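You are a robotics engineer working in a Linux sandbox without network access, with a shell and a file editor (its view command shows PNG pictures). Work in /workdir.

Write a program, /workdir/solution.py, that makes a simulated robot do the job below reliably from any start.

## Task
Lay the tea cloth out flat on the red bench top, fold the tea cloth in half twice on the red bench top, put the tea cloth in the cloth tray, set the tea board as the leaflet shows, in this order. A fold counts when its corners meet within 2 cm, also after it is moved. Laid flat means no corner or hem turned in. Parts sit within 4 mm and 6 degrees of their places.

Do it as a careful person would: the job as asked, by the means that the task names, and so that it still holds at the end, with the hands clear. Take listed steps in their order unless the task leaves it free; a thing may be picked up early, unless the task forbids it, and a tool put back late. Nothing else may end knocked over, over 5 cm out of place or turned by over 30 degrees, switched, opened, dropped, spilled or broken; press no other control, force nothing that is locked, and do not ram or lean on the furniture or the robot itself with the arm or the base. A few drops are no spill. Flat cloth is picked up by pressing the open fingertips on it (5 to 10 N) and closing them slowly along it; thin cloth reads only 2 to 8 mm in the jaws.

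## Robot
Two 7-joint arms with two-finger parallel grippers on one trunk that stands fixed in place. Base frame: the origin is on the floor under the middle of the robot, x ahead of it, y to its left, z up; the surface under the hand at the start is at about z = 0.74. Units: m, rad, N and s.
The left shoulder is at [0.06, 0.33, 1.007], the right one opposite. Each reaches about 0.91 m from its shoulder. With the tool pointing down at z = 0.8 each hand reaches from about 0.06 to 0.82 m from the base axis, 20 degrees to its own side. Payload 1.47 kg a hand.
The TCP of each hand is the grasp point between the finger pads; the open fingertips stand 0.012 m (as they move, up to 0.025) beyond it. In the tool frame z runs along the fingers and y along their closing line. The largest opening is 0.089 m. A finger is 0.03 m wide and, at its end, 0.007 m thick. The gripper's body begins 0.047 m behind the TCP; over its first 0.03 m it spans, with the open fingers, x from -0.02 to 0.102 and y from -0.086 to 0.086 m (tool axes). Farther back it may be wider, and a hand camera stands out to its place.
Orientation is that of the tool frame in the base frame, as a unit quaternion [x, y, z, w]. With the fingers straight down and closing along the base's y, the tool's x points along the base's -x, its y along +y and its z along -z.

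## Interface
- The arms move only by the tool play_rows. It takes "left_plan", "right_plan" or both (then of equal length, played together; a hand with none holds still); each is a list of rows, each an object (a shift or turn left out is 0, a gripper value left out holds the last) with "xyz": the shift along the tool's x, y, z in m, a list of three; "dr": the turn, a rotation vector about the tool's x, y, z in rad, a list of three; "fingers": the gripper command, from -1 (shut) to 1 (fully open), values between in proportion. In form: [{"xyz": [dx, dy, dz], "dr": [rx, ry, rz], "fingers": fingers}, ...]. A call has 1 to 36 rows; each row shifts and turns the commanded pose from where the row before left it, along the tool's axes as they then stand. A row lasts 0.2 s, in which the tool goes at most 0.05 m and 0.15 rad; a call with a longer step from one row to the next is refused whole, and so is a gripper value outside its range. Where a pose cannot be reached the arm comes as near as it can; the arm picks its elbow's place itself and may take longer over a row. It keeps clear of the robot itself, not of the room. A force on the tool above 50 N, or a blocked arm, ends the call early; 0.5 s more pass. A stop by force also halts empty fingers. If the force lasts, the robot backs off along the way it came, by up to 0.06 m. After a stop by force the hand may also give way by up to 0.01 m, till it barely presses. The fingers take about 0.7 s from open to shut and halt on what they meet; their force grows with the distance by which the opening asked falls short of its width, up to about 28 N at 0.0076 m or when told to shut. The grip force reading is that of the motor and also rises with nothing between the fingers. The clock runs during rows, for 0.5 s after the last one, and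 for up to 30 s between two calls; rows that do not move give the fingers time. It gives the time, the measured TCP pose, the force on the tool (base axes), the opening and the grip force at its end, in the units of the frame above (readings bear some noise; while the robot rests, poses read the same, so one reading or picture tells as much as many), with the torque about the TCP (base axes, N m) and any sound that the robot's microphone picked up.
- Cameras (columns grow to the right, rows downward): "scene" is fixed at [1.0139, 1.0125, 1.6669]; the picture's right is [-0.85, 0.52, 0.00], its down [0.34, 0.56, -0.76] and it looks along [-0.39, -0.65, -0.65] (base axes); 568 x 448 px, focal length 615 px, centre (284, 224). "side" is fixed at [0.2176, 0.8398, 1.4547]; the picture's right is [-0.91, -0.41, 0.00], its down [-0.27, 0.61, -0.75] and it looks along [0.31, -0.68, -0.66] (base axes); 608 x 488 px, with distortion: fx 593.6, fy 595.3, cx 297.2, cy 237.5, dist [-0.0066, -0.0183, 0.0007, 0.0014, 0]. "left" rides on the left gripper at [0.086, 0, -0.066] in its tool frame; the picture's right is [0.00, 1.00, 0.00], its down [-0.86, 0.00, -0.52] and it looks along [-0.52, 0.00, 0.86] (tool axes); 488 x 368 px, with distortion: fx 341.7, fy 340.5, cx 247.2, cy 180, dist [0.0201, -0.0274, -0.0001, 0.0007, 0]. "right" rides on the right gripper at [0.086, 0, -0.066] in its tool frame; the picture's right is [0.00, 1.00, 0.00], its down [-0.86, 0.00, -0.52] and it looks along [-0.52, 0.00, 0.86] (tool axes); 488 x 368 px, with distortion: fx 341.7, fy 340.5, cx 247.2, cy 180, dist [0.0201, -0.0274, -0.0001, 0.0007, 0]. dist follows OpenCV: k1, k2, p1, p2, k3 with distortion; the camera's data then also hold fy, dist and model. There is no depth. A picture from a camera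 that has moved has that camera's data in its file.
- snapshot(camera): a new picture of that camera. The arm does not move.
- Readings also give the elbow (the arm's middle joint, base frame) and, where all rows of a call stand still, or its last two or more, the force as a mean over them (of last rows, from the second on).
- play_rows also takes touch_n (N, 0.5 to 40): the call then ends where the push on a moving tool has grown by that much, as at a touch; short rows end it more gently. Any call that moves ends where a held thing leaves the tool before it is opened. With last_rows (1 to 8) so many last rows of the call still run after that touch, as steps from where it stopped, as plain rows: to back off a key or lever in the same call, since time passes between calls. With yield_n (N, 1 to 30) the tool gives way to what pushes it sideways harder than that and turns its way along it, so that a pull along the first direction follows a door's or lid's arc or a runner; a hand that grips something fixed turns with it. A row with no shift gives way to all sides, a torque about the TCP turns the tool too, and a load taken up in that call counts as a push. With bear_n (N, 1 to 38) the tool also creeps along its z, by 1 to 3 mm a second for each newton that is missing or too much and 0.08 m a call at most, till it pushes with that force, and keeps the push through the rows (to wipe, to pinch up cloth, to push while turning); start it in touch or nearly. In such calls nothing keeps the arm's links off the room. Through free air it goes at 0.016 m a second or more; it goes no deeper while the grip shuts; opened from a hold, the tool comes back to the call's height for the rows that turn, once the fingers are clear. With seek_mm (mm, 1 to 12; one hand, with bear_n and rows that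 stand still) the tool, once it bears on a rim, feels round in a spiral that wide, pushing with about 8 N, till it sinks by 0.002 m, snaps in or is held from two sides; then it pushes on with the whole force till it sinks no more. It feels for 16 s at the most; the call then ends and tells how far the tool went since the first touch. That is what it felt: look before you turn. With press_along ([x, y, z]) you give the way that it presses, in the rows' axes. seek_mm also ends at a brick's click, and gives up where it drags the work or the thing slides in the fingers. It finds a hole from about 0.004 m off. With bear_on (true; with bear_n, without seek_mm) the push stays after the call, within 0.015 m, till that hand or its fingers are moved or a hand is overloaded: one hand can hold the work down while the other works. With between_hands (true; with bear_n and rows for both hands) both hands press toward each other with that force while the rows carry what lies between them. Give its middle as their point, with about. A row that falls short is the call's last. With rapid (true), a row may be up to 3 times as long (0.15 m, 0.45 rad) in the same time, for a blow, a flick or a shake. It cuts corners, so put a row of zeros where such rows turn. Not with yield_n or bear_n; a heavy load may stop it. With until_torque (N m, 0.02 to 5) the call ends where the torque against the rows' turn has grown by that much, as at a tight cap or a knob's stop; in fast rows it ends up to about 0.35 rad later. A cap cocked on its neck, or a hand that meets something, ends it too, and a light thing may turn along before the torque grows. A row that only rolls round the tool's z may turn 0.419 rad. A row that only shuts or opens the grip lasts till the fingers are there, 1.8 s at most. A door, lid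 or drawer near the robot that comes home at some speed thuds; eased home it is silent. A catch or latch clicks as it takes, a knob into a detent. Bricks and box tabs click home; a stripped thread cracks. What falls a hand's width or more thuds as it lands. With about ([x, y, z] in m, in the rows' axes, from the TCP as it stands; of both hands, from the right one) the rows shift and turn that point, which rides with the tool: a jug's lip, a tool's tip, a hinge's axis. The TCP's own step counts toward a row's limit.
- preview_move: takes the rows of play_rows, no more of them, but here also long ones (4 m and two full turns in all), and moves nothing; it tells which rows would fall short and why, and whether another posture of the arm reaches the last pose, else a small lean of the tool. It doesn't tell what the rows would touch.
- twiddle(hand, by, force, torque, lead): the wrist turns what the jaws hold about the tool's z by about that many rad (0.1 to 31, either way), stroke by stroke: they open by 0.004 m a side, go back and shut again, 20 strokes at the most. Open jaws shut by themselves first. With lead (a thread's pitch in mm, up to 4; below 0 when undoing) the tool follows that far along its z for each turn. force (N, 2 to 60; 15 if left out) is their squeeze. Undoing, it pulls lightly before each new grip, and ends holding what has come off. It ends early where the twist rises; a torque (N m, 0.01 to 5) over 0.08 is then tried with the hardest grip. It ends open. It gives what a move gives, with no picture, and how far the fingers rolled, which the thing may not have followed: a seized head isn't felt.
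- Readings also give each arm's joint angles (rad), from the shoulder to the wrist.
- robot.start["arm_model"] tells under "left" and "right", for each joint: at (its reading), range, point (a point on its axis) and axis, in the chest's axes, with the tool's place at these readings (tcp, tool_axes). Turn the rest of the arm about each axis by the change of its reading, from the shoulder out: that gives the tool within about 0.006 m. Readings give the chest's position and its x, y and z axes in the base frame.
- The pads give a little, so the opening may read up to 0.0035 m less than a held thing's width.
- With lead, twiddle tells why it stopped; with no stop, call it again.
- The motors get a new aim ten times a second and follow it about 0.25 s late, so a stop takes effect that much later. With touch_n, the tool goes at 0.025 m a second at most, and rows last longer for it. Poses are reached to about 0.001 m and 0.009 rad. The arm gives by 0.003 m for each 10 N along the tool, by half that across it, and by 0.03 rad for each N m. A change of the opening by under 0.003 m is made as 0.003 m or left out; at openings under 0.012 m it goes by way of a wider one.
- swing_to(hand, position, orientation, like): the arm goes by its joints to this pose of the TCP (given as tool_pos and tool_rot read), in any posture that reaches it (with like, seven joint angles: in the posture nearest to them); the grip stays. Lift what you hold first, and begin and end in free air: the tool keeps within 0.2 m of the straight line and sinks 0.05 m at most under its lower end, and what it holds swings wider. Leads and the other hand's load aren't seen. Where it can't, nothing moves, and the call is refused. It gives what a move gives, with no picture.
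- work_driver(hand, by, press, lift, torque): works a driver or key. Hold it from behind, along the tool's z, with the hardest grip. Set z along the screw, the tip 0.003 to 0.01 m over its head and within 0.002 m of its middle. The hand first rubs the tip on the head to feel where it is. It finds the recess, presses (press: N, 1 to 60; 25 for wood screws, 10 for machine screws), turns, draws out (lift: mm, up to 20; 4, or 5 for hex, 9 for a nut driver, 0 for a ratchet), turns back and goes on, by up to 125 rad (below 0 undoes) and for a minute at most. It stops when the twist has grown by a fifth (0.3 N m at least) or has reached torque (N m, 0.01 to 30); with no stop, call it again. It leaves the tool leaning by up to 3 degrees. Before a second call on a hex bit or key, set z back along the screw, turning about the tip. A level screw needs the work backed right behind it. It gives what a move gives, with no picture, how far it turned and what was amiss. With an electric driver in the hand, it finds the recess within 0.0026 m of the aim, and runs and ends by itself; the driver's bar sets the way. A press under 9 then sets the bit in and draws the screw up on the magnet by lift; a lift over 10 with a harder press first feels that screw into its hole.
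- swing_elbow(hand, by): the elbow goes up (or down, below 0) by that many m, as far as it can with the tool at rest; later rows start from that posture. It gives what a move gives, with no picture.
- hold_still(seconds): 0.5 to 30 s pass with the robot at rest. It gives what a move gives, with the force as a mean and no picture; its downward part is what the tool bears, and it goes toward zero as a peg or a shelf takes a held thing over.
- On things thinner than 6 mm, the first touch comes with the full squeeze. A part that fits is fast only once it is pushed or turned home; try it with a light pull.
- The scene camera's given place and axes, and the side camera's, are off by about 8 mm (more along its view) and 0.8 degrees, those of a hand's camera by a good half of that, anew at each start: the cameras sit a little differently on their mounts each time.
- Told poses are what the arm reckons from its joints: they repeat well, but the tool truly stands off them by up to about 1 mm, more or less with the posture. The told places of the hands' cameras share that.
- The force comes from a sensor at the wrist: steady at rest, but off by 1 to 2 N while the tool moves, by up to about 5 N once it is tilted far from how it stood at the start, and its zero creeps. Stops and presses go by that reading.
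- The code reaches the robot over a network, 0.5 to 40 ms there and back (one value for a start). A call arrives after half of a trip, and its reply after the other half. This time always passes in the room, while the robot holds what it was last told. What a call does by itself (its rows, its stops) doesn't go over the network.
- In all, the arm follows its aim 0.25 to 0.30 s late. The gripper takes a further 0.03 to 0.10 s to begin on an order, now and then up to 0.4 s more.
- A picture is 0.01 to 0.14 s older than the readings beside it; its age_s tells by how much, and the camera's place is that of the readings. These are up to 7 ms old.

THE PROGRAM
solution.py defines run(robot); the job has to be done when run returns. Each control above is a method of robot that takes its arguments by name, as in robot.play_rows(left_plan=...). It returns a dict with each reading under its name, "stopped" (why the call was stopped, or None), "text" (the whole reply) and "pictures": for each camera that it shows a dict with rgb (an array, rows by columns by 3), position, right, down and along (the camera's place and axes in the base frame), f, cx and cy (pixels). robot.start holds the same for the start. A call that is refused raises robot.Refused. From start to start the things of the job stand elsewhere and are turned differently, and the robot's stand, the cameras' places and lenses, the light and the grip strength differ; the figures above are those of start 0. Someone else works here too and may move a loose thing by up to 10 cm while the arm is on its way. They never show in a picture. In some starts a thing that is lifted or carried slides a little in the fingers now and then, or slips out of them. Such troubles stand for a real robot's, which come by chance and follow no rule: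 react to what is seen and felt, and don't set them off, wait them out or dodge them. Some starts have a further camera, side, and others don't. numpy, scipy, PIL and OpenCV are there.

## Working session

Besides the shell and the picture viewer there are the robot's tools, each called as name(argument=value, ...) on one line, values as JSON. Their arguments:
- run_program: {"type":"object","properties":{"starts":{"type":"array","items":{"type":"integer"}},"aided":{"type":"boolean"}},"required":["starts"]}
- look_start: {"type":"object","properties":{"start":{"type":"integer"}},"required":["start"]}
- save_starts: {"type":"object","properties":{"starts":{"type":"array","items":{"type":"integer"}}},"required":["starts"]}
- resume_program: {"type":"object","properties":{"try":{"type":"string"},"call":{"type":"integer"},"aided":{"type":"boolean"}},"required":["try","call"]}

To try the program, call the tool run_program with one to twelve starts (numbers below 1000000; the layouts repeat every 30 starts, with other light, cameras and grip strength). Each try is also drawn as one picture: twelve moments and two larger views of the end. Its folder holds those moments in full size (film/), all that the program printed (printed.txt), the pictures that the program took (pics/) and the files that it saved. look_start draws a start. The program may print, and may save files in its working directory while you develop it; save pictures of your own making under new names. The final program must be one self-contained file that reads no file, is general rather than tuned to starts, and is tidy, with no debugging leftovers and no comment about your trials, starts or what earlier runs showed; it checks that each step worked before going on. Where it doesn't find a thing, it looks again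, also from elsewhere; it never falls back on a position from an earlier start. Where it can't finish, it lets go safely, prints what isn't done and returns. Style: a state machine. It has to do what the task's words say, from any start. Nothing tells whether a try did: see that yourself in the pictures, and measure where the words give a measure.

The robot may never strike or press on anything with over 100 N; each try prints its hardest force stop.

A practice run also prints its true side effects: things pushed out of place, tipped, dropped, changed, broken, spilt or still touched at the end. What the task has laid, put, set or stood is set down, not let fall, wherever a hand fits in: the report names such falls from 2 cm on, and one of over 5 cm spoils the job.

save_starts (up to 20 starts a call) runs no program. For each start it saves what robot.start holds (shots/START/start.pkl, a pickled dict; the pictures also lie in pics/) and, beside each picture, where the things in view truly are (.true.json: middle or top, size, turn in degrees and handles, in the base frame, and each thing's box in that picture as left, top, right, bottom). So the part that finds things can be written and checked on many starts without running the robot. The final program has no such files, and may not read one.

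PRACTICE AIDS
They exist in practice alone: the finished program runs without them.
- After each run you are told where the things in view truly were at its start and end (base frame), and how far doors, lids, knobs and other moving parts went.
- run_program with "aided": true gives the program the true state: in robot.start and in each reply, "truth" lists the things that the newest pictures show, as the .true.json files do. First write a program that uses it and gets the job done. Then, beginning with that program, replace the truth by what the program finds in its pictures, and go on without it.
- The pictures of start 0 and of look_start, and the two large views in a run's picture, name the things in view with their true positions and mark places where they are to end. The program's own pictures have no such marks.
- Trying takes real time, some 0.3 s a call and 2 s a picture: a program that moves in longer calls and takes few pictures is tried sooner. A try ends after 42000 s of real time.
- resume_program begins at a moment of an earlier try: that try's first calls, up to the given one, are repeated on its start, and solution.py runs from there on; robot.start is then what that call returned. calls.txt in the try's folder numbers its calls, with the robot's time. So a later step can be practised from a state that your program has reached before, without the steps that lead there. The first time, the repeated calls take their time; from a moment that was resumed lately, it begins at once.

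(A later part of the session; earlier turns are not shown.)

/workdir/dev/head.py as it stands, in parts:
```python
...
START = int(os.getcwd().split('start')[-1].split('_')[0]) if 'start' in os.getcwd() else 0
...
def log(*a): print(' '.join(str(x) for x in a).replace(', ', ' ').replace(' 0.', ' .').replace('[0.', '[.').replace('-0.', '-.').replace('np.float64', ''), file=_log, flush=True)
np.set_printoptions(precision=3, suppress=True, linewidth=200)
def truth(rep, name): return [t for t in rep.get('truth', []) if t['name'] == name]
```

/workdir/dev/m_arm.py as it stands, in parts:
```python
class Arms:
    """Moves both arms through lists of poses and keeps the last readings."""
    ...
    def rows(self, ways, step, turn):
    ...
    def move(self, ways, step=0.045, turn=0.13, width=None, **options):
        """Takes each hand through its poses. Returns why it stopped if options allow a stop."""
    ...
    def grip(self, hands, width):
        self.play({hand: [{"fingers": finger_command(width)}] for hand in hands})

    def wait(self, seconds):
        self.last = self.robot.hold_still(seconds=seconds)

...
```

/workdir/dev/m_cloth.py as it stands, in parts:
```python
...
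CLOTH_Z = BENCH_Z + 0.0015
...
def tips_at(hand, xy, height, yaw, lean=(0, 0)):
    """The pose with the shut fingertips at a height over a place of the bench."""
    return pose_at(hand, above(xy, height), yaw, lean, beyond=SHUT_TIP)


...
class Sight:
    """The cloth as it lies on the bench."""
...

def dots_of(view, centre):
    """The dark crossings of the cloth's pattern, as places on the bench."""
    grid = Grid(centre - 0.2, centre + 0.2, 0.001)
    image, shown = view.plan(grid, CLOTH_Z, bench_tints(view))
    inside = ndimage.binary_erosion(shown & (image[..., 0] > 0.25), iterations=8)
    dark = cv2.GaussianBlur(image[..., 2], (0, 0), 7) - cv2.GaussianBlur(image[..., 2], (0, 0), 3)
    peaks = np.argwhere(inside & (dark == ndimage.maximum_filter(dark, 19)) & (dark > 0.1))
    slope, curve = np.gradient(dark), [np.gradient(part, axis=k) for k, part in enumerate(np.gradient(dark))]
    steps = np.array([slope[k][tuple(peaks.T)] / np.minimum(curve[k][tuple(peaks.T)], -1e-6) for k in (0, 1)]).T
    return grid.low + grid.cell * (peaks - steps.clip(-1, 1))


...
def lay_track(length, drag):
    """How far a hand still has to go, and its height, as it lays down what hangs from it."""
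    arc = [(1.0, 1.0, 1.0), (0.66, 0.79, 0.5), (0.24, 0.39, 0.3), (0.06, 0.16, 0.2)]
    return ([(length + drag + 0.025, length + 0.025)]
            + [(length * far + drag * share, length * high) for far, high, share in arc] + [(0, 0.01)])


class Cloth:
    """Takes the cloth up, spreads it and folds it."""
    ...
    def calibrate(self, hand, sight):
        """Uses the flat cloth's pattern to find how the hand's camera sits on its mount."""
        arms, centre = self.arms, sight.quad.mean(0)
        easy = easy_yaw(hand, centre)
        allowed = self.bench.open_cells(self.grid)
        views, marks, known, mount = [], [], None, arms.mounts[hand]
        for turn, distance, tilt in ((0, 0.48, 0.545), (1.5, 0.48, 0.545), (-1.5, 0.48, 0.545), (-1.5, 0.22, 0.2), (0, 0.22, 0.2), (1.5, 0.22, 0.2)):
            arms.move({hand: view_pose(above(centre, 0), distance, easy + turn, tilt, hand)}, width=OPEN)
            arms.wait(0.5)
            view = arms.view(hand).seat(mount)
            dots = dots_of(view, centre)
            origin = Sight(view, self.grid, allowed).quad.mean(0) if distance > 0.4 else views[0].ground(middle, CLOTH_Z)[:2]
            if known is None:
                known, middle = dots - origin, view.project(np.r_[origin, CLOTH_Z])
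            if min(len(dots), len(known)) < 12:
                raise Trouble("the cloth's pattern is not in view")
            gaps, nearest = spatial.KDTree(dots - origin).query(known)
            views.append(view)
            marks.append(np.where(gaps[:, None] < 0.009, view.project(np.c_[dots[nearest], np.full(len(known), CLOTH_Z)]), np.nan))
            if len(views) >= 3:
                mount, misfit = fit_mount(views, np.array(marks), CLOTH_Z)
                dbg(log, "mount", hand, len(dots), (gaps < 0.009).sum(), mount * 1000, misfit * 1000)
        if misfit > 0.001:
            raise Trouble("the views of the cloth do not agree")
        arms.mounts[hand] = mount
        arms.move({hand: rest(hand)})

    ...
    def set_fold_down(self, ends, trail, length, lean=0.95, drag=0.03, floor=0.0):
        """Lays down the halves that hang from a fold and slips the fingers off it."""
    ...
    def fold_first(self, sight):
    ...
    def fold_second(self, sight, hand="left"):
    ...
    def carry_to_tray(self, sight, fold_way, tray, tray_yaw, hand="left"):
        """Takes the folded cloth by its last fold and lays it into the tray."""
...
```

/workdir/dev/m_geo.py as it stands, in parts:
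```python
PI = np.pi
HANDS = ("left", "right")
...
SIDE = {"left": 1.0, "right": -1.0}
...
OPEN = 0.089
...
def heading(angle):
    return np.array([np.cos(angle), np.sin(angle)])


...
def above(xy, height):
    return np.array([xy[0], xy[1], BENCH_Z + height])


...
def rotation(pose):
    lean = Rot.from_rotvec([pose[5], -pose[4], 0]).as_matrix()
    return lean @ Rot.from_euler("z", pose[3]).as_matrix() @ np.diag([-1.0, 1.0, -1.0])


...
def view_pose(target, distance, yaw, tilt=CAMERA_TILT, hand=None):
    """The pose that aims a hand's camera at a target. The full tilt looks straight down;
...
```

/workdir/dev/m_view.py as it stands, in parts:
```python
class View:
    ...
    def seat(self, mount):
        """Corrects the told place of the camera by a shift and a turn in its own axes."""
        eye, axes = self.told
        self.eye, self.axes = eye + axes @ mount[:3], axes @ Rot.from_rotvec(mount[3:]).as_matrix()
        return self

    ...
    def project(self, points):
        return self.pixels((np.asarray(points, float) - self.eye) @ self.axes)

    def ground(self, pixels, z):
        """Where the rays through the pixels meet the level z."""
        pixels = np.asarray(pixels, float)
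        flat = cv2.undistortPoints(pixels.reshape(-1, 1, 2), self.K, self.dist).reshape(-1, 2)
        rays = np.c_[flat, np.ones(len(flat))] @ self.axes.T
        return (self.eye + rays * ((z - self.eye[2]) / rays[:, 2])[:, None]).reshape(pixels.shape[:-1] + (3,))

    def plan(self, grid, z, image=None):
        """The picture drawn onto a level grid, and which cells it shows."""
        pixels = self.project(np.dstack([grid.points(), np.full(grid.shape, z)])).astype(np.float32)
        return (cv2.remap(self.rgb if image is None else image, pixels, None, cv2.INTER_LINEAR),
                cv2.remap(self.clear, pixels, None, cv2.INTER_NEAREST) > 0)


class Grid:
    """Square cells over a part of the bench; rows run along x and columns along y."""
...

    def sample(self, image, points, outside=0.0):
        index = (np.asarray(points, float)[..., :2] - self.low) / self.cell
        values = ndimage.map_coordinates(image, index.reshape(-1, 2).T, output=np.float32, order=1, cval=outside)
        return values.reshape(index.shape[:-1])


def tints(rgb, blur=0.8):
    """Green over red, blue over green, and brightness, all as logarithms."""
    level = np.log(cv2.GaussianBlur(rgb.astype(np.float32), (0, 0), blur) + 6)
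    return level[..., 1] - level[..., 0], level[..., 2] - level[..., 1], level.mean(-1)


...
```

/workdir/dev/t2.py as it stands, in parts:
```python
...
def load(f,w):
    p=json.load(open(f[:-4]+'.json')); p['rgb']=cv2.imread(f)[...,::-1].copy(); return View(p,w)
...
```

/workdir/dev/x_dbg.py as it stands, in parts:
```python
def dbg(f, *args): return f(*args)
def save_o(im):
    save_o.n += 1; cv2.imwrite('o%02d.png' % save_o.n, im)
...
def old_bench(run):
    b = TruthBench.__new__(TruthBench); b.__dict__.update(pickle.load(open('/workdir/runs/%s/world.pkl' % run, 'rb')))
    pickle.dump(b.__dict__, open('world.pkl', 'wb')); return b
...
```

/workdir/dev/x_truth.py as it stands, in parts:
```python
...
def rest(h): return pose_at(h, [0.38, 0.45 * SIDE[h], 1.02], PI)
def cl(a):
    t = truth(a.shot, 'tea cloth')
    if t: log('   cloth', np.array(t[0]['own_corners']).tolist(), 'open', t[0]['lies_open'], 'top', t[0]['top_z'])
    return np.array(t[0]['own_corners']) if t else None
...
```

```bash
cd /workdir; sed -n 425,490p dev/m_cloth.py; cat dev/x_truth.py dev/x_dbg.py dev/e11.py dev/e12.py dev/mock.py dev/mk.sh dev/head.py dev/last.sh dev/osh.sh
```

```text
        """Lays down the halves that hang from a fold and slips the fingers off it."""
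        arms = self.arms
        track = lay_track(length, drag)
        ways = {hand: [tips_at(hand, end + trail * far, floor + max(high, 0.02), yaw, trail * lean * (1 - (high - 0.01) / track[0][1]))
                       for far, high in track] for hand, (end, yaw) in ends.items()}
        top = floor + track[0][1] + 0.03
        arms.move({hand: [tips_at(hand, arms.tip(hand), top, arms.pose(hand)[3]), way[0] + [0, 0, 0.03, 0, 0, 0], way[0]]
                   for hand, way in ways.items()}, step=0.03)
        dbg(scene, arms)
        arms.move({hand: way[1:] for hand, way in ways.items()}, step=0.02)
        arms.grip(ends, 0.016)
        arms.move({hand: arms.pose(hand) - np.r_[0.05 * rotation(arms.pose(hand))[:, 2], 0, 0, 0] for hand in ends}, step=0.015)
        self.retire(ends)

    def pinch_fold(self, middles, way, yaws, thickest):
        """Pinches the line of a fold, anew a little aside where the pleat comes up lopsided."""
        todo = list(middles)
        for aside in (0, 0.005, -0.005):
            self.pinch({hand: (middles[hand] + way * (aside - 0.0335), way, yaws[hand]) for hand in todo}, 0.06, 0, 0.008)
            todo = [hand for hand in todo if not 0.0006 < self.arms.width(hand) < thickest]
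            if not todo:
                return True
            self.unpinch(todo, lead=0)
        return False

    def fold_first(self, sight):
        middles = (sight.quad + np.roll(sight.quad, 1, 0)) / 2
        ends = {hand: middles[np.argmax(SIDE[hand] * middles[:, 1])] for hand in HANDS}
        line = unit(ends["left"] - ends["right"])
        ends = {hand: ends[hand] - SIDE[hand] * 0.012 * line for hand in HANDS}
        span = norm(ends["left"] - ends["right"])
        dbg(log, "fold line", ends)
        if not self.pinch_fold(ends, -across(line), {hand: angle_of(-SIDE[hand] * line) for hand in HANDS}, 0.006):
            return False
        self.set_fold_down({hand: (self.zone + [0.0, SIDE[hand] * span / 2], -SIDE[hand] * PI / 2) for hand in HANDS},
                           np.array([-1.0, 0]), 0.125)
        return True

    def fold_second(self, sight, hand="left"):
        centre = sight.quad.mean(0)
        sides = sight.quad - np.roll(sight.quad, 1, 0)
        way = unit(sides[np.argmax(norm(sides))])
        way = way * np.sign(-SIDE[hand] * way[1])
        yaw = self.grip_yaw(hand, centre, way, 0)
        if not self.pinch_fold({hand: centre}, way, {hand: yaw}, 0.008):
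            return False
        self.set_fold_down({hand: (np.array([self.zone[0], centre[1]]) - way * 0.04, yaw)}, way, 0.13)
        return True

    def carry_to_tray(self, sight, fold_way, tray, tray_yaw, hand="left"):
        """Takes the folded cloth by its last fold and lays it into the tray."""
        middles = (sight.quad + np.roll(sight.quad, 1, 0)) / 2
        fold = middles[np.argmin(middles @ fold_way)]
        way = unit(sight.quad.mean(0) - fold)
        yaw = self.grip_yaw(hand, fold, way, 0)
        if not self.pinch({hand: (fold - 0.012 * way, way, yaw)}, 0.04):
            return False
        outward = unit(tray - SHOULDER[hand][:2])
        turn = min((wrap(tray_yaw + k * PI / 2 - angle_of(way)) for k in range(4)),
                   key=lambda turn: max(abs(twist(hand, tray, yaw + turn)), 2.0) - 0.3 * heading(angle_of(way) + turn) @ outward)
        trail = heading(angle_of(way) + turn)
        self.set_fold_down({hand: (tray - trail * 0.048, yaw + turn)}, trail, 0.12, 0.8, 0.0, 0.005)
        return True
KIND = {'tasting cup': 'cup', 'brewing pot': 'pot', 'tea strainer': 'strainer', 'pot lid': 'lid', 'leaf caddy': 'caddy'}
SIZE = {'cup': (0.044, 0.038), 'pot': (0.058, 0.062), 'strainer': (0.058, 0.045), 'lid': (0.051, 0.03), 'caddy': (0.044, 0.064)}
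MAP = Grid([0.1, -0.95], [1.2, 1.15], 0.005)
def rect_mask(t, grow=0):
    c = np.array(t.get('centre', t.get('top'))[:2]); u = heading(np.radians(t['yaw'])); P = MAP.points() - c
    return (abs(P @ u) < t['size'][0] / 2 + grow) & (abs(P @ across(u)) < t['size'][1] / 2 + grow)
def reach(hand, xy): return norm(np.asarray(xy)[..., :2] - SHOULDER[hand][:2])
def truth_world(a):
    T = []
    def add(rep):
        for t in rep['truth']:
            k = t.get('centre', t.get('top'))
            if not any(u['name'] == t['name'] and norm(np.subtract(u.get('centre', u.get('top')), k)) < .02 for u in T): T.append(t)
    add(a.robot.start)
    a.swing('left', pose_at('left', [0.40, 0.42, 1.1], PI)); a.swing('right', pose_at('right', [0.40, -0.3, 1.1], PI))
    if not any(t['name'] == 'leaflet' for t in T) or len([t for t in T if t['name'] in KIND]) < 8 or not any(t['name'] == 'cloth tray' for t in T):
        a.move({'left': view_pose([0.72, 0.3, BENCH_Z], 0.62, PI, 0.95), 'right': view_pose([0.65, -0.12, BENCH_Z], 0.62, PI, 0.95)})
        for h in HANDS: a.view(h); add(a.shot)
        a.move({'left': pose_at('left', [0.40, 0.42, 1.1], PI), 'right': pose_at('right', [0.40, -0.3, 1.1], PI)})
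    W = {'truth': T}
    free = rect_mask(truth(W, 'red bench top')[0])
    for t in T:
        if t['name'] in ('leaflet', 'cloth tray', 'tea board'): free &= ~rect_mask(t)
    log('leaflet', truth(W, 'leaflet'))
    room = ndimage.distance_transform_edt(free) * MAP.cell
    parts = [[KIND[t['name']], np.array(t['centre'][:2])] for t in T if t['name'] in KIND]
    return W, free, room, parts
def choose_zone(free, parts):
    box = ndimage.distance_transform_cdt(free, 'chessboard') * MAP.cell
    P = MAP.points()
    cost = 8 * np.maximum(0.21 - box, 0)
    for h in HANDS: cost += 6 * np.maximum(reach(h, P + [0.15, SIDE[h] * 0.06]) - 0.70, 0)
    cost += 0.5 * norm(P - [0.48, 0.0])
    for k, p in parts: cost += 0.03 * (abs(P - p).max(-1) < 0.25)
    i = np.unravel_index(np.argmin(cost), cost.shape); log('zone', P[i], box[i])
    return P[i], box[i]
def clear_zone(a, zone, room, parts, heap):
    P = MAP.points()
    for part in sorted(parts, key=lambda p: p[1][1]):
        kind, p = part
        if abs(p - zone).max() > 0.245 and norm(p - heap) > 0.17: continue
        best = (9, None, None)
        for h in HANDS:
            if reach(h, p) > 0.70: continue
            ok = (room > 0.05) & (abs(P - zone).max(-1) > 0.26) & (reach(h, P) < 0.68) & (reach(h, P) > 0.25) & (norm(P - heap) > 0.19)
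            for k, q in parts:
                if q is not p: ok &= norm(P - q) > 0.08
            cost = np.where(ok, norm(P - p) + 0.3 * reach(h, p), 9); i = np.unravel_index(np.argmin(cost), cost.shape)
            if cost[i] < best[0]: best = (cost[i], h, P[i])
        _, h, q = best; d, ht = SIZE[kind]; log('move', kind, p, h, q)
        others = np.array([r for k, r in parts if r is not p] + [heap])
        def yaw_for(p):
            return max(easy_yaw(h, p) + np.arange(-1.5, 1.6, 0.25), key=lambda y: min(0.06, min(norm(others - p - s * 0.045 * across(heading(y))).min() for s in (-1, 1))) - 0.002 * abs(twist(h, p, y)))
        z = max(ht - 0.01, 0.03); y0, y1 = yaw_for(p), yaw_for(q)
        a.move({h: [pose_at(h, above(p, 0.13), y0), pose_at(h, above(p, z), y0)]}, width=d + 0.024)
        a.grip([h], 0)
        w0 = a.width(h)
        try: a.move({h: [pose_at(h, above(p, z + 0.07), y0), pose_at(h, above(q, z + 0.07), y1), pose_at(h, above(q, z + 0.02), y1), pose_at(h, above(q, z + 0.0005), y1)]})
        except Trouble as e:
            log('SLIP', w0, e, a.pose(h)); a.move({h: view_pose(above(p, 0), 0.3, PI)}, width=OPEN); a.view(h)
            t = min((t for t in a.shot['truth'] if KIND.get(t['name']) == kind), key=lambda t: norm(np.array(t['centre'][:2]) - p)); log(t)
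            part[1] = np.array(t['centre'][:2]); return clear_zone(a, zone, room, parts, heap)
        log('   w', a.width(h))
        a.grip([h], d + 0.024)
        a.move({h: pose_at(h, above(q, 0.14), y1)})
        if h == 'left' or q[1] > -0.2: a.move({h: rest(h)})
        part[1] = q
    a.move({h: rest(h) for h in HANDS})
def rest(h): return pose_at(h, [0.38, 0.45 * SIDE[h], 1.02], PI)
def cl(a):
    t = truth(a.shot, 'tea cloth')
    if t: log('   cloth', np.array(t[0]['own_corners']).tolist(), 'open', t[0]['lies_open'], 'top', t[0]['top_z'])
    return np.array(t[0]['own_corners']) if t else None
def st(a, tag, hs=HANDS):
    l = a.last
    log(tag, 't', l['time'], *[f"| {h[0]} {a.tip(h)} F{a.force(h)} w{l[h+'_width']}" for h in hs], (l['stopped'] or '')[:20])
def scene(a):
    a.shot = a.robot.snapshot(camera='scene'); return cl(a)
def dbg(f, *args): return f(*args)
def save_o(im):
    save_o.n += 1; cv2.imwrite('o%02d.png' % save_o.n, im)
save_o.n = 0
def show_sight(self, v, s):
    G = self.grid; a = self.arms; C = cl(a)
    im = v.plan(G, BENCH_Z + 0.002)[0][::-1, ::-1, ::-1].copy()
    def px(p): return tuple(np.round(np.array(G.shape) - 1 - (p[:2] - G.low) / G.cell).astype(int)[::-1].tolist())
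    for k in s.corners:
        for e, l in k.hems: cv2.line(im, px(k.at), px(k.at + e * l), (0, 255, 0) if k.skew < 0.22 else (255, 128, 0), 1)
    if C is not None:
        for k, q in enumerate(C): cv2.circle(im, px(q), 4, (0, 255, 255), 1); cv2.putText(im, str(k), px(q + 0.005), 0, 0.5, (0, 255, 255), 1)
        t = truth(a.shot, 'tea cloth')[0]
        cv2.putText(im, 'open %.2f top %.3f A %.2f' % (t['lies_open'], t['top_z'], s.area / .295 ** 2), (5, 390), 0, 0.6, (0, 255, 255), 1)
    save_o(im); log('  o%d' % save_o.n, 'sides', s.sides, 'area %.3f' % (s.area / .295 ** 2), 'cuts', s.cuts, 'true', C is not None and norm(C - np.roll(C, 1, 0)), C is not None and norm(C[:2] - C[2:]))
def check_tip(self, views, tip):
    a = self.arms; C = cl(a)
    check_tip.n += 1
    pickle.dump(([(v.__dict__, p) for v, p in views], tip, C, self.zone), open('tip%d.pkl' % check_tip.n, 'wb'))
    if C is None: return tip
    p = views[-1][1]; C = (C - hung_at(p, np.zeros(3))) @ Rot.from_euler('z', p[3]).as_matrix(); tip = np.zeros(3) if tip is None else tip; c = C[np.argmin(norm(C - tip))]; log('tip', tip, 'err', tip - c, 'depths', np.sort(-C[:, 2]))
    return tip if norm(tip - c) < 0.035 else C[np.argmin(C[:, 2])]
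check_tip.n = 0
class TruthBench:
    def __init__(self, a, clear=True):
        W, free, self.room, self.parts = truth_world(a)
        self.zone, half = choose_zone(free, self.parts)
        self.heap = np.array(truth(W, 'tea cloth')[0]['centre'][:2]); self.near = truth(W, 'red bench top')[0]['top'][0] - 0.395
        P = MAP.points(); L = truth(W, 'leaflet')
        m = rect_mask(L[0]) & (abs(P[..., 1] - self.zone[1]) < 0.2) if L else np.zeros(MAP.shape, bool)
        self.far = P[m][:, 0].min() if m.any() else 1.0
        self.W = W; log('near', self.near, 'far', self.far)
        if clear: clear_zone(a, self.zone, self.room, self.parts, self.heap)
        pickle.dump(self.__dict__, open('world.pkl', 'wb'))
    def open_cells(self, G):
        ok = MAP.sample(self.room, G.points()) > 0.004
        for k, p in self.parts: ok &= norm(G.points() - p) > 0.05
        return ok
def old_bench(run):
    b = TruthBench.__new__(TruthBench); b.__dict__.update(pickle.load(open('/workdir/runs/%s/world.pkl' % run, 'rb')))
    pickle.dump(b.__dict__, open('world.pkl', 'wb')); return b
def run(robot):
    try: go(robot)
    except Exception:
        import traceback; log(traceback.format_exc()[-600:])
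def best_pair(s):
    best = (-9, None, None)
    for i, p in enumerate(s.corners):
        for q in s.corners[:i]:
            d = norm(p.at - q.at); t = (q.at - p.at) / max(d, 1e-6)
            hp, hq = max(p.hems, key=lambda h: h.way @ t), max(q.hems, key=lambda h: -h.way @ t)
            if not 0.24 < d < 0.315 or min(hp.way @ t, -hq.way @ t) < 0.9: continue
            score = sum(min(h.length, 0.15) for k in (p, q) for h in k.hems) - 0.5 * (p.skew + q.skew) - 8 * max(0.288 - d, 0)
            if score > best[0]: best = (score, p, q)
    return best
def go(robot):
    a = Arms(robot); b = TruthBench(a); c = Cloth(a, b)
    h = 'left'
    c.take_ridge(h, b.heap + 0.02 * heading(START * 1.3)); st(a, 'ridge', [h])
    a.move({h: tips_at(h, b.heap, 0.32, PI)})
    for k in range(6):
        tip = c.hanging_tip(h, 0.43 if k else 0.32); L = -tip[2]; log('L', L)
        if L > 0.315: break
        h = c.take_tip(h, tip)
    g = OTHER[h]
    for k in range(3):
        u = c.lay_kite(h, L)
        s = c.look(g, (-0.03, -SIDE[h] * 0.03))
        K = max(s.corners, key=lambda k: k.at @ u); i = int(K.hems[1].length > K.hems[0].length); log('kite', K)
        if not c.pinch_hem(g, K, i, 0.07, np.clip(K.hems[i].length - 0.085, 0, 0.05)): return
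        c.lay_pair(1, 0.255, 0.42, h)
        c.unpinch([g]); c.retire([g])
        s = c.look(g, (-0.03, -SIDE[h] * 0.03)); A = a.tip(h)[:2]
        K = max(s.corners, key=lambda k: k.at[0]); i = int(np.argmax([m.way @ unit(A - K.at) for m in K.hems])); log('D', K)
        if K.hems[1 - i].length >= 0.06 and K.hems[i].length >= 0.07 and K.skew < 0.3: break
        a.move({h: tips_at(h, c.zone, 0.43, -SIDE[h] * PI / 2), g: rest(g)})
    else: return
    if not c.pinch_hem(g, K, i, PLEAT): return
    c.lay_pair(-1, 0.29, 0.32, h, -SIDE[g] * 0.04)
    a.grip([h], 0.05); c.retire([h]); c.unpinch([g]); c.retire([g])
    for k in range(4):
        s = c.look('left', distance=0.53); a.move({'left': rest('left')})
        t = truth(a.shot, 'tea cloth')[0]; C = np.array(t['own_corners'])
        if t['lies_open'] > 0.93 and norm(C - np.roll(C, 1, 0)).min() > 0.283: break
        if k == 3: return
        score, p, q = best_pair(s); log('best', score, p, q)
        if p is None: return
        trail = c.pinch_pair(p.at, q.at, s.centre - p.at)
        if not trail: return
        c.lay_pair(trail, 0.285, norm(a.tip('left') - a.tip('right')) + 0.03)
        c.unpinch(HANDS); c.retire(HANDS)
    log('FLAT at', a.last['time'])
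    if not c.fold_first(s): return
    s = c.look('left', distance=0.45)
    if not c.fold_second(s): return
    s = c.look('left', distance=0.4)
def untuck(c, s, i):
    a = c.arms; tip = s.tips[i]; way = unit(s.centre - tip); h = 'left' if tip[1] > s.centre[1] else 'right'; g = OTHER[h]
    yaw = c.grip_yaw(h, tip, way, 0)
    c.pinch({h: (tip + way * 0.04, way, yaw)}, PLEAT); p = a.tip(h)[:2]
    a.move({h: tips_at(h, p, 0.07, yaw)})
    a.move({g: view_pose(above(p, 0.04), 0.25, side_bearing(g), -0.7)}, width=OPEN); a.view(g); cl(a); st(a, 'up', [h]); a.move({g: rest(g)})
    a.move({h: [tips_at(h, p - 0.02 * way, 0.04, yaw), tips_at(h, p + 0.04 * way, 0.004, yaw), tips_at(h, p, 0.004, yaw)]}, step=0.01)
    c.unpinch([h]); c.retire([h])
def go(robot):
    a = Arms(robot); b = old_bench('017_start%d' % START); c = Cloth(a, b)
    def look(d=0.53):
        s = c.look('left', distance=d); a.move({'left': rest('left')}); return s
    s = look()
    if START == 14:
        untuck(c, s, int(np.argmax(s.cuts))); s = look()
    if START != 54: c.smooth(s); s = look()
    def err(s):
        C = np.array(truth(a.shot, 'tea cloth')[0]['own_corners']); log('centre err', (s.quad.mean(0) - C.mean(0)[:2]) * 1000)
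    err(s)
    for h in HANDS: c.calibrate(h, s)
    s = c.look('right'); err(s); a.move({'right': rest('right')})
    s = look(); err(s); pickle.dump(a.mounts, open('mounts.pkl', 'wb'))
    if not c.fold_first(s): return
    s = look(0.45)
    if not c.fold_second(s): return
    s = look(0.4)
    t = truth(b.W, 'cloth tray')[0]; tray = np.array(t['centre'][:2])
    c.carry_to_tray(s, np.array([0, -1.0]), tray, np.radians(t['yaw']))
    a.move({'left': view_pose(above(tray, 0), 0.4, PI)}, width=OPEN); v = a.view('left'); cl(a); save_o(cv2.resize(v.rgb[::-1, ::-1, ::-1][:, 60:428], (400, 400)))
"""kinematic mock: only catches exceptions and refused rows"""
import sys,pickle,os; sys.path.insert(0,'/workdir'); sys.path.insert(0,'/workdir/dev')
os.makedirs('/tmp/mock',exist_ok=True)
import numpy as np,cv2
from lay import things
n=int(sys.argv[1]) if len(sys.argv)>1 else 8
T=things(n); start=pickle.load(open(f'shots/{n}/start.pkl','rb')); os.chdir('/tmp/mock')
import solution as S
from scipy.spatial.transform import Rotation as Rot
class Robot:
    class Refused(Exception): pass
    def __init__(s): s.start=dict(start,truth=T); s.r=dict(s.start); s.hangs=0; s.n=0; s.gap=9
    def rep(s,**k): s.n+=1; return dict(s.r,stopped=None,text='',**k)
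    def play_rows(s,left_plan=None,right_plan=None,**o):
        assert not(left_plan and right_plan) or len(left_plan)==len(right_plan)
        for i in range(len(left_plan or right_plan)):
            assert i<36
            for h,P in(('left',left_plan),('right',right_plan)):
                if not P: continue
                r=P[i]; R=Rot.from_quat(s.r[h+'_tool_rot']); assert S.norm(r.get('xyz',[0]))<=.0501 and S.norm(r.get('dr',[0]))<=.1501,r
                p=np.array(s.r[h+'_tool_pos'])+R.apply(r.get('xyz',[0,0,0])); p[2]=max(p[2],.755); s.r[h+'_tool_pos']=p
                s.r[h+'_tool_rot']=(R*Rot.from_rotvec(r.get('dr',[0,0,0]))).as_quat()
                if 'fingers' in r: s.r[h+'_width']=max((r['fingers']+1)/2*.089,.003)
            a=S.Arms(s); a.last=s.r; g=S.hand_gap(a.pose('left'),a.pose('right'))
            if g<0.0 and g<s.gap: print('GAP',round(g,3),a.pose('left'),a.pose('right')); s.gap=g
        s.r['time']+=.2*(i+1)+.5
        return s.rep()
    def swing_to(s,hand,position,orientation,like=None): s.r[hand+'_tool_pos']=position; s.r[hand+'_tool_rot']=orientation; return s.rep()
    def hold_still(s,seconds): return s.rep()
    def snapshot(s,camera):
        if camera=='scene': return dict(truth=[])
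        R=Rot.from_quat(s.r[camera+'_tool_rot']).as_matrix(); A=R@S.CAMERA_AXES; o=S.OTHER[camera]
        pic=dict(start['pictures'][camera],right=A[:,0],down=A[:,1],along=A[:,2],position=s.r[camera+'_tool_pos']+R@S.CAMERA_AT)
        im=np.zeros((368,488,3),np.uint8)+np.uint8([130,60,55]); v=S.View(dict(pic,rgb=im),.089); p=np.array(s.r[o+'_tool_pos'])
        hung=p[2]>.88 and s.r[o+'_width']<.01
        if hung:
            s.hangs+=1; L=.25 if s.hangs<9 else .41; Ro=Rot.from_quat(s.r[o+'_tool_rot']).as_matrix()
            P=p+np.array([[0,0,0],[.02,.01,L],[.05,0,L-.06],[-.05,0,L-.06],[0,.05,L-.06],[0,-.05,L-.06]])@Ro.T; C=P[1:5]
        else: P=C=np.array([[.49+.1475*i,.1475*j,.742] for i,j in((1,1),(1,-1),(-1,-1),(-1,1))])+[0,0,0]
        cv2.fillConvexPoly(im,cv2.convexHull(v.project(P).astype(np.int32)),(210,180,150))
        if not hung:
            for i in range(10):
                for j in range(10): cv2.fillConvexPoly(im,(v.project(np.array([[.49+.03*(i-4.5)+x,.03*(j-4.5)+y,.7415] for x,y in((.005,.005),(.005,-.005),(-.005,-.005),(-.005,.005))]))*16).astype(np.int32),(50,55,85),cv2.LINE_AA,4)
        s.k=getattr(s,'k',0)+(not hung)
        return dict(pictures={camera:dict(pic,rgb=im)},truth=[t for t in T if t['name']!='tea cloth']+[dict(name='tea cloth',centre=[.5,0,.75],own_corners=C,lies_open=1. if s.k>4 else .5,top_z=.742)])
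S.START=n
r=Robot(); S.run(r); print('calls',r.n,'time',r.r['time'])
#!/bin/bash
cd /workdir/dev; cat head.py m_geo.py m_arm.py m_view.py x_truth.py m_cloth.py x_dbg.py "$@" > ../solution.py; python3 -m py_compile ../solution.py && rm -rf ../__pycache__
python3 /workdir/dev/names.py
import numpy as np, cv2, json, pickle, os, sys
from collections import namedtuple
from scipy import ndimage, optimize, spatial
from scipy.spatial.transform import Rotation as Rot
START = int(os.getcwd().split('start')[-1].split('_')[0]) if 'start' in os.getcwd() else 0
_log = open('log.txt', 'a') if 'runs' in os.getcwd() else sys.stdout
def log(*a): print(' '.join(str(x) for x in a).replace(', ', ' ').replace(' 0.', ' .').replace('[0.', '[.').replace('-0.', '-.').replace('np.float64', ''), file=_log, flush=True)
np.set_printoptions(precision=3, suppress=True, linewidth=200)
def truth(rep, name): return [t for t in rep.get('truth', []) if t['name'] == name]
#!/bin/bash
# last.sh [run] : log and pictures of the newest run
cd /workdir; d=${1:-$(ls -d runs/* | tail -1)}; sed -E 's/([0-9]\.[0-9]{3})[0-9]+/\1/g; s/ (\.[0-9]{4})[0-9]+/ \1/g; s/array//g' $d/log.txt | cut -c1-200
python3 - $d <<'P'
import sys,glob,cv2; sys.path.insert(0,'/workdir/dev'); from mont import mont
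d=sys.argv[1]+'/'
I=[cv2.imread(f) for f in sorted(glob.glob(d+'o*.png'))[-4:]]
mont(I,'/workdir/view/a.png',4,1)
P
#!/bin/bash
# osh.sh PREFIX cols scale : one row of o*.png per run
cd /workdir
python3 - "$@" <<'P'
import sys,glob,re; sys.path.insert(0,'dev'); from mont import mont
pre,cols,scale=sys.argv[1],int(sys.argv[2]),float(sys.argv[3]); pat=sys.argv[4] if len(sys.argv)>4 else 'o*.png'
F=[];L=[]
for d in sorted(glob.glob(f'runs/{pre}*'),key=lambda d:int(re.findall(r'start(\d+)',d)[0])):
    f=sorted(glob.glob(d+'/'+pat)); f+=['']*(-len(f)%cols); F+=f; L+=[d.split('_',1)[1][5:]+' '+x.split('/')[-1][:-4] for x in f]
import numpy as np; F=[f if f else np.zeros((9,9,3),np.uint8) for f in F]
mont(F,'view/a.png',cols,scale,L)
P
```

```bash
cd /workdir; python3 - <<'P'
import re
s=open('dev/m_cloth.py').read()
old=s[s.index('def dots_of'):s.index('    dark = cv2.GaussianBlur(image[..., 2]')]
new='''def dots_of(view, quad):
    """The dark crossings of the flat cloth's pattern, as places on the bench."""
    grid = Grid(quad.min(0), quad.max(0), 0.001)
    light, shown = view.plan(grid, CLOTH_Z, tints(view.rgb)[2])
    inside = ndimage.binary_erosion(shown & grid.polygon(quad), iterations=8)
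'''
s=s.replace(old,new).replace('cv2.GaussianBlur(image[..., 2], (0, 0), 7) - cv2.GaussianBlur(image[..., 2], (0, 0), 3)','cv2.GaussianBlur(light, (0, 0), 7) - cv2.GaussianBlur(light, (0, 0), 3)')
old=s[s.index('        views, marks, known, mount = [], [], None'):s.index('            if min(len(dots), len(known)) < 12')]
new='''        views, marks, known, mount = [], [], None, arms.mounts[hand]
        for turn, distance, tilt in ((0, 0.48, 0.545), (1.5, 0.48, 0.545), (-1.5, 0.48, 0.545), (-1.5, 0.22, 0.2), (0, 0.22, 0.2), (1.5, 0.22, 0.2)):
            arms.move({hand: view_pose(above(centre, 0), distance, easy + turn, tilt, hand)}, width=OPEN)
            arms.wait(0.5)
            view = arms.view(hand).seat(mount)
            quad = Sight(view, self.grid, allowed).quad if distance > 0.4 else views[0].ground(corners, CLOTH_Z)[:, :2]
            dots, origin = dots_of(view, quad), quad.mean(0)
            if known is None:
                known, corners = dots - origin, view.project(np.c_[quad, np.full(4, CLOTH_Z)])
'''
s=s.replace(old,new)
open('dev/m_cloth.py','w').write(s)
s=open('dev/m_view.py').read()
s=s.replace('''    def sample(self, image''','''    def polygon(self, corners):
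        index = np.rint(16 * (np.asarray(corners)[:, ::-1] - self.low[::-1]) / self.cell).astype(np.int32)
        return cv2.fillPoly(np.zeros(self.shape, np.uint8), [index], 1, shift=4) > 0

    def sample(self, image''')
open('dev/m_view.py','w').write(s)
P
dev/mk.sh e12.py; python3 dev/mock.py 54 2>&1 | tail -30 | cut -c1-220
```

```text
Traceback (most recent call last):
  File "/workdir/dev/mock.py", line 7, in <module>
    T=things(n); start=pickle.load(open(f'shots/{n}/start.pkl','rb')); os.chdir('/tmp/mock')
                                   ~~~~^^^^^^^^^^^^^^^^^^^^^^^^^^^^^
FileNotFoundError: [Errno 2] No such file or directory: 'shots/54/start.pkl'
```

```bash
cd /workdir; sed -i "s#T=things(n); start=pickle.load(open(f'shots/{n}/start.pkl','rb'))#T=things(n%30); start=pickle.load(open(f'shots/{n%30}/start.pkl','rb'))#" dev/mock.py; python3 dev/mock.py 54 2>&1 | tail -30 | cut -c1-220
```

```text
  o1 sides [.295 .295 .298 .294] area 1.012 cuts [.002 .004 .002 .002] true [.295 .295 .295 .295] [.417 .417]
centre err [.377 .783]
GAP -0.012 [ 0.463 -0.016  1.119 -2.641  0.378  0.238] [ 0.436 -0.154  1.062 -0.002  0.002 -0.   ]
GAP -0.027 [ 0.463 -0.021  1.119 -2.525  0.372  0.295] [ 0.436 -0.154  1.062 -0.002  0.002 -0.   ]
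GAP -0.041 [ 0.464 -0.025  1.119 -2.41   0.366  0.351] [ 0.436 -0.154  1.062 -0.002  0.002 -0.   ]
GAP -0.055 [ 0.464 -0.029  1.119 -2.295  0.361  0.408] [ 0.436 -0.154  1.062 -0.002  0.002 -0.   ]
mount left 100 100 [-.053 -.047  .393 -.169  .192 -.009] .02239732190677246
mount left 60 60 [ .01  -.056 -.347 -.19   .067  .908] .02757276290532573
mount left 61 61 [ .016 -.057 -.479 -.193  .054 -.02 ] .03542212640500475
mount left 61 61 [ .021 -.056 -.503 -.191  .042 -1.272] .039627530114022536
mount right 100 100 [ .036 -.029  .415 -.135  .019  .014] .025612601617382158
mount right 62 62 [-.025 -.064 -.718 -.208  .142  .643] .03497727007623075
mount right 62 62 [-.018 -.077 -.695 -.236  .128  .125] .04373740299776219
mount right 61 61 [-.02  -.061 -.616 -.204  .131 -.049] .04583004116631706
   cloth [[.6375 .1475 .742] [.6375 -.1475 .742] [.3425 -.1475 .742] [.3425 .1475 .742]] open 1.0 top .742
  o2 sides [.295 .295 .296 .298] area 1.012 cuts [.002 .    .003 .003] true [.295 .295 .295 .295] [.417 .417]
centre err [.75  1.276]
   cloth [[.6375 .1475 .742] [.6375 -.1475 .742] [.3425 -.1475 .742] [.3425 .1475 .742]] open 1.0 top .742
  o3 sides [.295 .296 .298 .294] area 1.014 cuts [.002 .005 .002 .002] true [.295 .295 .295 .295] [.417 .417]
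centre err [.374 .446]
fold line {'left': array([.491 .136]) 'right': array([ .49  -.135])}
held t 76.1 | l [.491 .136 .739] F[. . .] w0.003 | r [ .49  -.135  .739] F[. . .] w0.003 
   cloth [[.6375 .1475 .742] [.6375 -.1475 .742] [.3425 -.1475 .742] [.3425 .1475 .742]] open 1.0 top .742
  o4 sides [.299 .284 .29  .302] area .994 cuts [.002 .05  .002 .002] true [.295 .295 .295 .295] [.417 .417]
held t 102.6 | l [.491 .002 .739] F[. . .] w0.003 
   cloth [[.6375 .1475 .742] [.6375 -.1475 .742] [.3425 -.1475 .742] [.3425 .1475 .742]] open 1.0 top .742
  o5 sides [.3   .288 .288 .298] area .975 cuts [.002 .05  .002 .002] true [.295 .295 .295 .295] [.417 .417]
held t 126.69999999999997 | l [.489 .117 .756] F[. . .] w0.003 
   cloth [[.6375 .1475 .742] [.6375 -.1475 .742] [.3425 -.1475 .742] [.3425 .1475 .742]] open 1.0 top .742
calls 65 time 141.29999999999998
```

resume_program(try="runs/018_start54", call=140, aided=true)

```text
start 54: the program ran to its end; ended at 368 s after 57 calls; force stops 0; side effects: none; picture: runs/020_start54/film.png
truly, at the start (base frame, m): tea cloth middle [0.564, 0.074, 0.756], its own corners [[0.572, 0.166, 0.745], [0.509, 0.107, 0.742], [0.489, 0.039, 0.751], [0.618, 0.04, 0.741]], 25% lying open; red bench top top [0.675, 0.08, 0.74], turned -90.0 degrees; tray top [0.604, 0.427, 0.745], turned -98.0 degrees; tea board middle [0.38, 0.402, 0.751], turned -89.0 degrees; brewing pot middle [0.358, -0.353, 0.771], turned -105.0 degrees; leaf caddy middle [0.76, -0.22, 0.772], turned 23.0 degrees; tasting cup middle [0.332, 0.196, 0.759], turned 97.0 degrees; tasting cup middle [0.605, -0.215, 0.759], turned 14.0 degrees; tasting cup middle [0.357, 0.045, 0.759], turned -95.0 degrees; tasting cup middle [0.635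, -0.443, 0.759], turned -17.0 degrees; tea strainer middle [0.478, -0.196, 0.762], turned -110.0 degrees; pot lid middle [0.369, -0.26, 0.755], turned 165.0 degrees; cloth tray middle [0.604, 0.427, 0.749], turned -98.0 degrees
truly, at the end (base frame, m): tea cloth middle [0.445, 0.055, 0.744], its own corners [[0.378, -0.092, 0.749], [0.378, -0.094, 0.741], [0.376, 0.201, 0.741], [0.375, 0.203, 0.742]], 49% lying open; red bench top top [0.675, 0.08, 0.74], turned -90.0 degrees; tray top [0.604, 0.427, 0.745], turned -98.0 degrees; tea board middle [0.38, 0.402, 0.751], turned -89.0 degrees; brewing pot middle [0.358, -0.353, 0.771], turned -105.0 degrees; leaf caddy middle [0.76, -0.22, 0.772], turned 23.0 degrees; tasting cup middle [0.331, 0.582, 0.759], turned 166.0 degrees; tasting cup middle [0.605, -0.215, 0.759], turned 14.0 degrees; tasting cup middle [0.449, -0.275, 0.759], turned -123.0 degrees; tasting cup middle [0.635, -0.443, 0.759], turned -17.0 degrees; tea strainer middle [0.478, -0.196, 0.762], turned -110.0 degrees; pot lid middle [0.369, -0.26, 0.755], turned 165.0 degrees; cloth tray middle [0.604, 0.427, 0.749], turned -98.0 degrees; leaflet middle [0.875, 0.063, 0.873], turned -81.0 degrees
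```

```bash
cd /workdir; dev/last.sh
```

```text
   cloth [[.359 -.106 .747] [.652 -.108 .746] [.653 .189 .741] [.356 .188 .741]] open 1.0 top .749
  o1 sides [.289 .289 .289 .289] area .969 cuts [.005 .001 .004 .007] true [.294 .293 .297 .297] [.417 .419]
centre err [-.22 -.73]
mount left 81 81 [-3.205  2.975 -3.56   2.654  3.19  13.98 ] .0617
mount left 61 61 [-4.679  1.305 -9.845 -.691  6.081  4.133] .0984
mount left 61 61 [-4.057  1.578 -9.936 -.182  4.781 -1.412] .1246
mount left 62 62 [-4.207  1.814 -9.986  .314  5.039 -.725] .1544
mount right 81 81 [ 1.205 -1.283 -.807 -6.168 -3.449 -4.316] .0603
mount right 60 60 [ -.122  -2.523   .81   -8.723  -.75  -14.386] .0926
mount right 59 59 [ .435 -2.428  .643 -8.554 -1.937 -1.182] .1121
mount right 58 58 [ .79  -2.4    .352 -8.546 -2.64  -4.509] .1618
   cloth [[.359 -.106 .747] [.652 -.108 .746] [.653 .189 .741] [.356 .188 .741]] open 1.0 top .749
  o2 sides [.294 .294 .295 .295] area 1.010 cuts [.007 .003 .001 .005] true [.294 .293 .297 .297] [.417 .419]
centre err [-.373  .235]
   cloth [[.359 -.106 .747] [.652 -.108 .746] [.653 .189 .741] [.356 .188 .741]] open 1.0 top .749
  o3 sides [.292 .293 .295 .295] area 1.005 cuts [.006 .005 .002 .003] true [.294 .293 .297 .297] [.417 .419]
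centre err [-1.746  .289]
fold line {'left': ([.502 .176]) 'right': ([ .504 -.094])}
held t 358.6 | l [.503 .176 .745] F[-.1  .2  .2] w0.003 | r [ .504 -.094  .744] F[-.2  .5  .4] w0.003 
   cloth [[.293 -.09 .775] [.31 -.096 .772] [.3 .201 .77] [.3 .204 .774]] open .11 top .904
SHORT left [ .551  .19   .803 -1.572 -.949 -.002] [ .531  .19   .788 -1.572 -.947 -.004] [.126 1.248 .18 .721 .058 2.101 1.841]
^^^^^^^^^^^^^^^^^^^^^^^^^^^^^^^^^^^^^^^^^^^^^^^^^^^^^^^^^^^^^^
                       np.([-1.0 0]) .125)
                       ^^^^^^^^^^^^^^^^^^^^^^^^^^^
  File "solution.py" line 831 in set_fold_down
    arms.move({hand: arms.pose(hand) - np.r_[.05 * rotation(arms.pose(hand))[: 2] 0 0 0] for hand in ends} step=0.015)
    ~~~~~~~~~^^^^^^^^^^^^^^^^^^^^^^^^^^^^^^^^^^^^^^^^^^^^^^^^^^^^^^^^^^^^^^^^^^^^^^^^^^^^^^^^^^^^^^^^^^^^^^^^^^^^^^^^^^^^^^^
  File "solution.py" line 184 in move
    raise Trouble("the %s hand fell short" % hand)
<run_path>.Trouble: the left hand fell short
```

View /workdir/view/a.png

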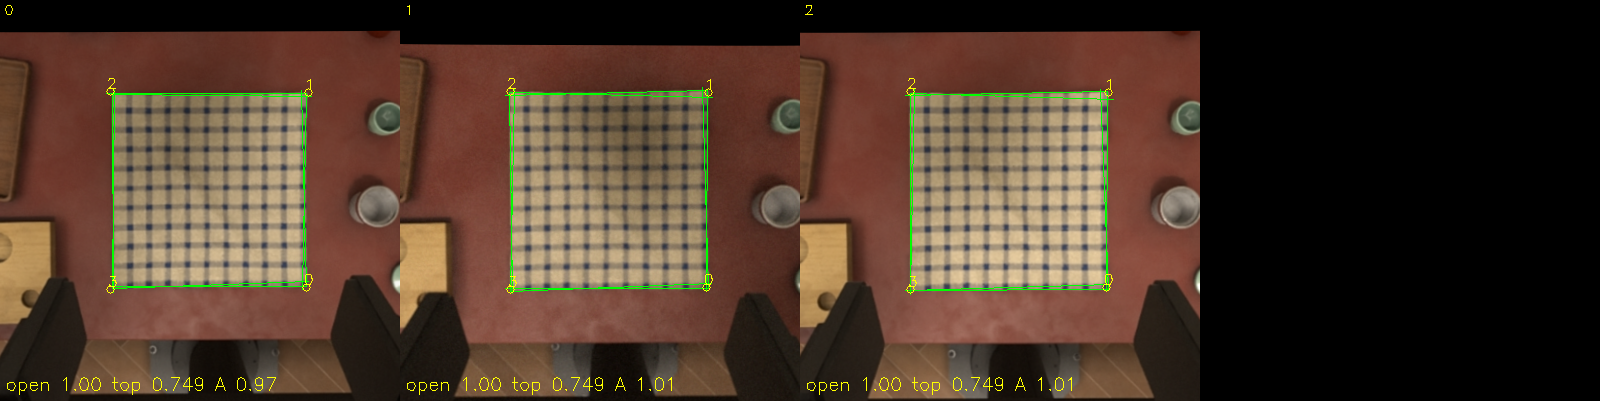

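```bash
cd /workdir
python3 - <<'P'
s=open('dev/m_cloth.py').read()
old=s[s.index("        self.set_fold_down({hand: (self.zone + [0.0, SIDE"):s.index("        return True\n\n    def fold_second")]
new='''        end = np.array([np.clip(0.5, self.zone[0] - 0.1, self.zone[0] + 0.02), self.zone[1]])
        self.set_fold_down({hand: (end + [0, SIDE[hand] * span / 2], -SIDE[hand] * PI / 2) for hand in HANDS}, heading(0), 0.125)
'''
s=s.replace(old,new)
s=s.replace('''        self.set_fold_down({hand: (np.array([self.zone[0], centre[1]]) - way * 0.04, yaw)}, way, 0.13)''','''        self.set_fold_down({hand: (np.array([self.zone[0], centre[1]]) - way * 0.04, yaw)}, way, 0.13)''')
s=s.replace('''        arms.grip(ends, 0.016)
''','''        dbg(log, "joints", arms.last["left_joint angles"], arms.last["right_joint angles"])
        arms.grip(ends, 0.016)
''')
open('dev/m_cloth.py','w').write(s)
P
cat > dev/e13.py <<'E'
def go(robot):
    a = Arms(robot); b = old_bench('017_start%d' % START); c = Cloth(a, b)
    a.mounts = pickle.load(open('/workdir/runs/020_start54/mounts.pkl', 'rb'))
    def look(d=0.53):
        s = c.look('left', distance=d); a.move({'left': rest('left')}); return s
    s = look()
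    if hasattr(robot, 'preview_move'):
      for x in (0.44, 0.5, 0.56):
        for y in (-0.12, 0.0, 0.12, 0.24):
            out = []
            for h in HANDS:
                track = lay_track(0.125, 0.03)
                way = [tips_at(h, [x + far, y + SIDE[h] * .135], max(high, 0.02), -SIDE[h] * PI / 2, heading(0) * .95 * (1 - (high - 0.01) / track[0][1])) for far, high in track]
                way.append(way[-1] - np.r_[0.05 * rotation(way[-1])[:, 2], 0, 0, 0])
                r = robot.preview_move(**{h + '_plan': a.rows({h: np.array(way)}, 0.1, 0.3)[h]})
                out.append(r['text'][:150])
            log(x, y, out)
    if not c.fold_first(s): return
    s = look(0.45)
    if not c.fold_second(s): return
    s = look(0.4)
    t = truth(b.W, 'cloth tray')[0]; tray = np.array(t['centre'][:2])
    c.carry_to_tray(s, np.array([0, -1.0]), tray, np.radians(t['yaw']))
    a.move({'left': view_pose(above(tray, 0), 0.4, PI)}, width=OPEN); v = a.view('left'); cl(a); save_o(cv2.resize(v.rgb[::-1, ::-1, ::-1][:, 60:428], (400, 400)))
E
dev/mk.sh e13.py; python3 dev/mock.py 54 2>&1 | grep -v GAP | tail -4 | cut -c1-220
```

```text
held t 75.39999999999998 | l [.489 .121 .756] F[. . .] w0.003 
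joints [1.335 -.515 -.937 2.183 -.422 1.306 -2.56] [1.499 -.38 -.888 1.988 -.297 1.407 -2.443]
   cloth [[.6375 .1475 .742] [.6375 -.1475 .742] [.3425 -.1475 .742] [.3425 .1475 .742]] open .5 top .742
calls 36 time 89.99999999999999
```

resume_program(try="runs/018_start54", call=140, aided=true)

```text
start 54: the program ran to its end; ended at 311 s after 42 calls; force stops 0; side effects: none; picture: runs/021_start54/film.png
truly, at the start (base frame, m): tea cloth middle [0.564, 0.074, 0.756], its own corners [[0.572, 0.166, 0.745], [0.509, 0.107, 0.742], [0.489, 0.039, 0.751], [0.618, 0.04, 0.741]], 25% lying open; red bench top top [0.675, 0.08, 0.74], turned -90.0 degrees; tray top [0.604, 0.427, 0.745], turned -98.0 degrees; tea board middle [0.38, 0.402, 0.751], turned -89.0 degrees; brewing pot middle [0.358, -0.353, 0.771], turned -105.0 degrees; leaf caddy middle [0.76, -0.22, 0.772], turned 23.0 degrees; tasting cup middle [0.332, 0.196, 0.759], turned 97.0 degrees; tasting cup middle [0.605, -0.215, 0.759], turned 14.0 degrees; tasting cup middle [0.357, 0.045, 0.759], turned -95.0 degrees; tasting cup middle [0.635, -0.443, 0.759], turned -17.0 degrees; tea strainer middle [0.478, -0.196, 0.762], turned -110.0 degrees; pot lid middle [0.369, -0.26, 0.755], turned 165.0 degrees; cloth tray middle [0.604, 0.427, 0.749], turned -98.0 degrees
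truly, at the end (base frame, m): tea cloth middle [0.547, 0.055, 0.744], its own corners [[0.613, -0.091, 0.741], [0.615, -0.095, 0.753], [0.617, 0.202, 0.744], [0.612, 0.205, 0.743]], 49% lying open; red bench top top [0.675, 0.08, 0.74], turned -90.0 degrees; tray top [0.604, 0.427, 0.745], turned -98.0 degrees; tea board middle [0.38, 0.402, 0.751], turned -89.0 degrees; brewing pot middle [0.358, -0.353, 0.771], turned -105.0 degrees; leaf caddy middle [0.76, -0.22, 0.772], turned 23.0 degrees; tasting cup middle [0.331, 0.582, 0.759], turned 166.0 degrees; tasting cup middle [0.605, -0.215, 0.759], turned 14.0 degrees; tasting cup middle [0.449, -0.275, 0.759], turned -123.0 degrees; tasting cup middle [0.635, -0.443, 0.759], turned -17.0 degrees; tea strainer middle [0.478, -0.196, 0.762], turned -110.0 degrees; pot lid middle [0.369, -0.26, 0.755], turned 165.0 degrees; leaflet middle [0.875, 0.063, 0.873], turned -81.0 degrees; cloth tray middle [0.604, 0.427, 0.749], turned -98.0 degrees
```

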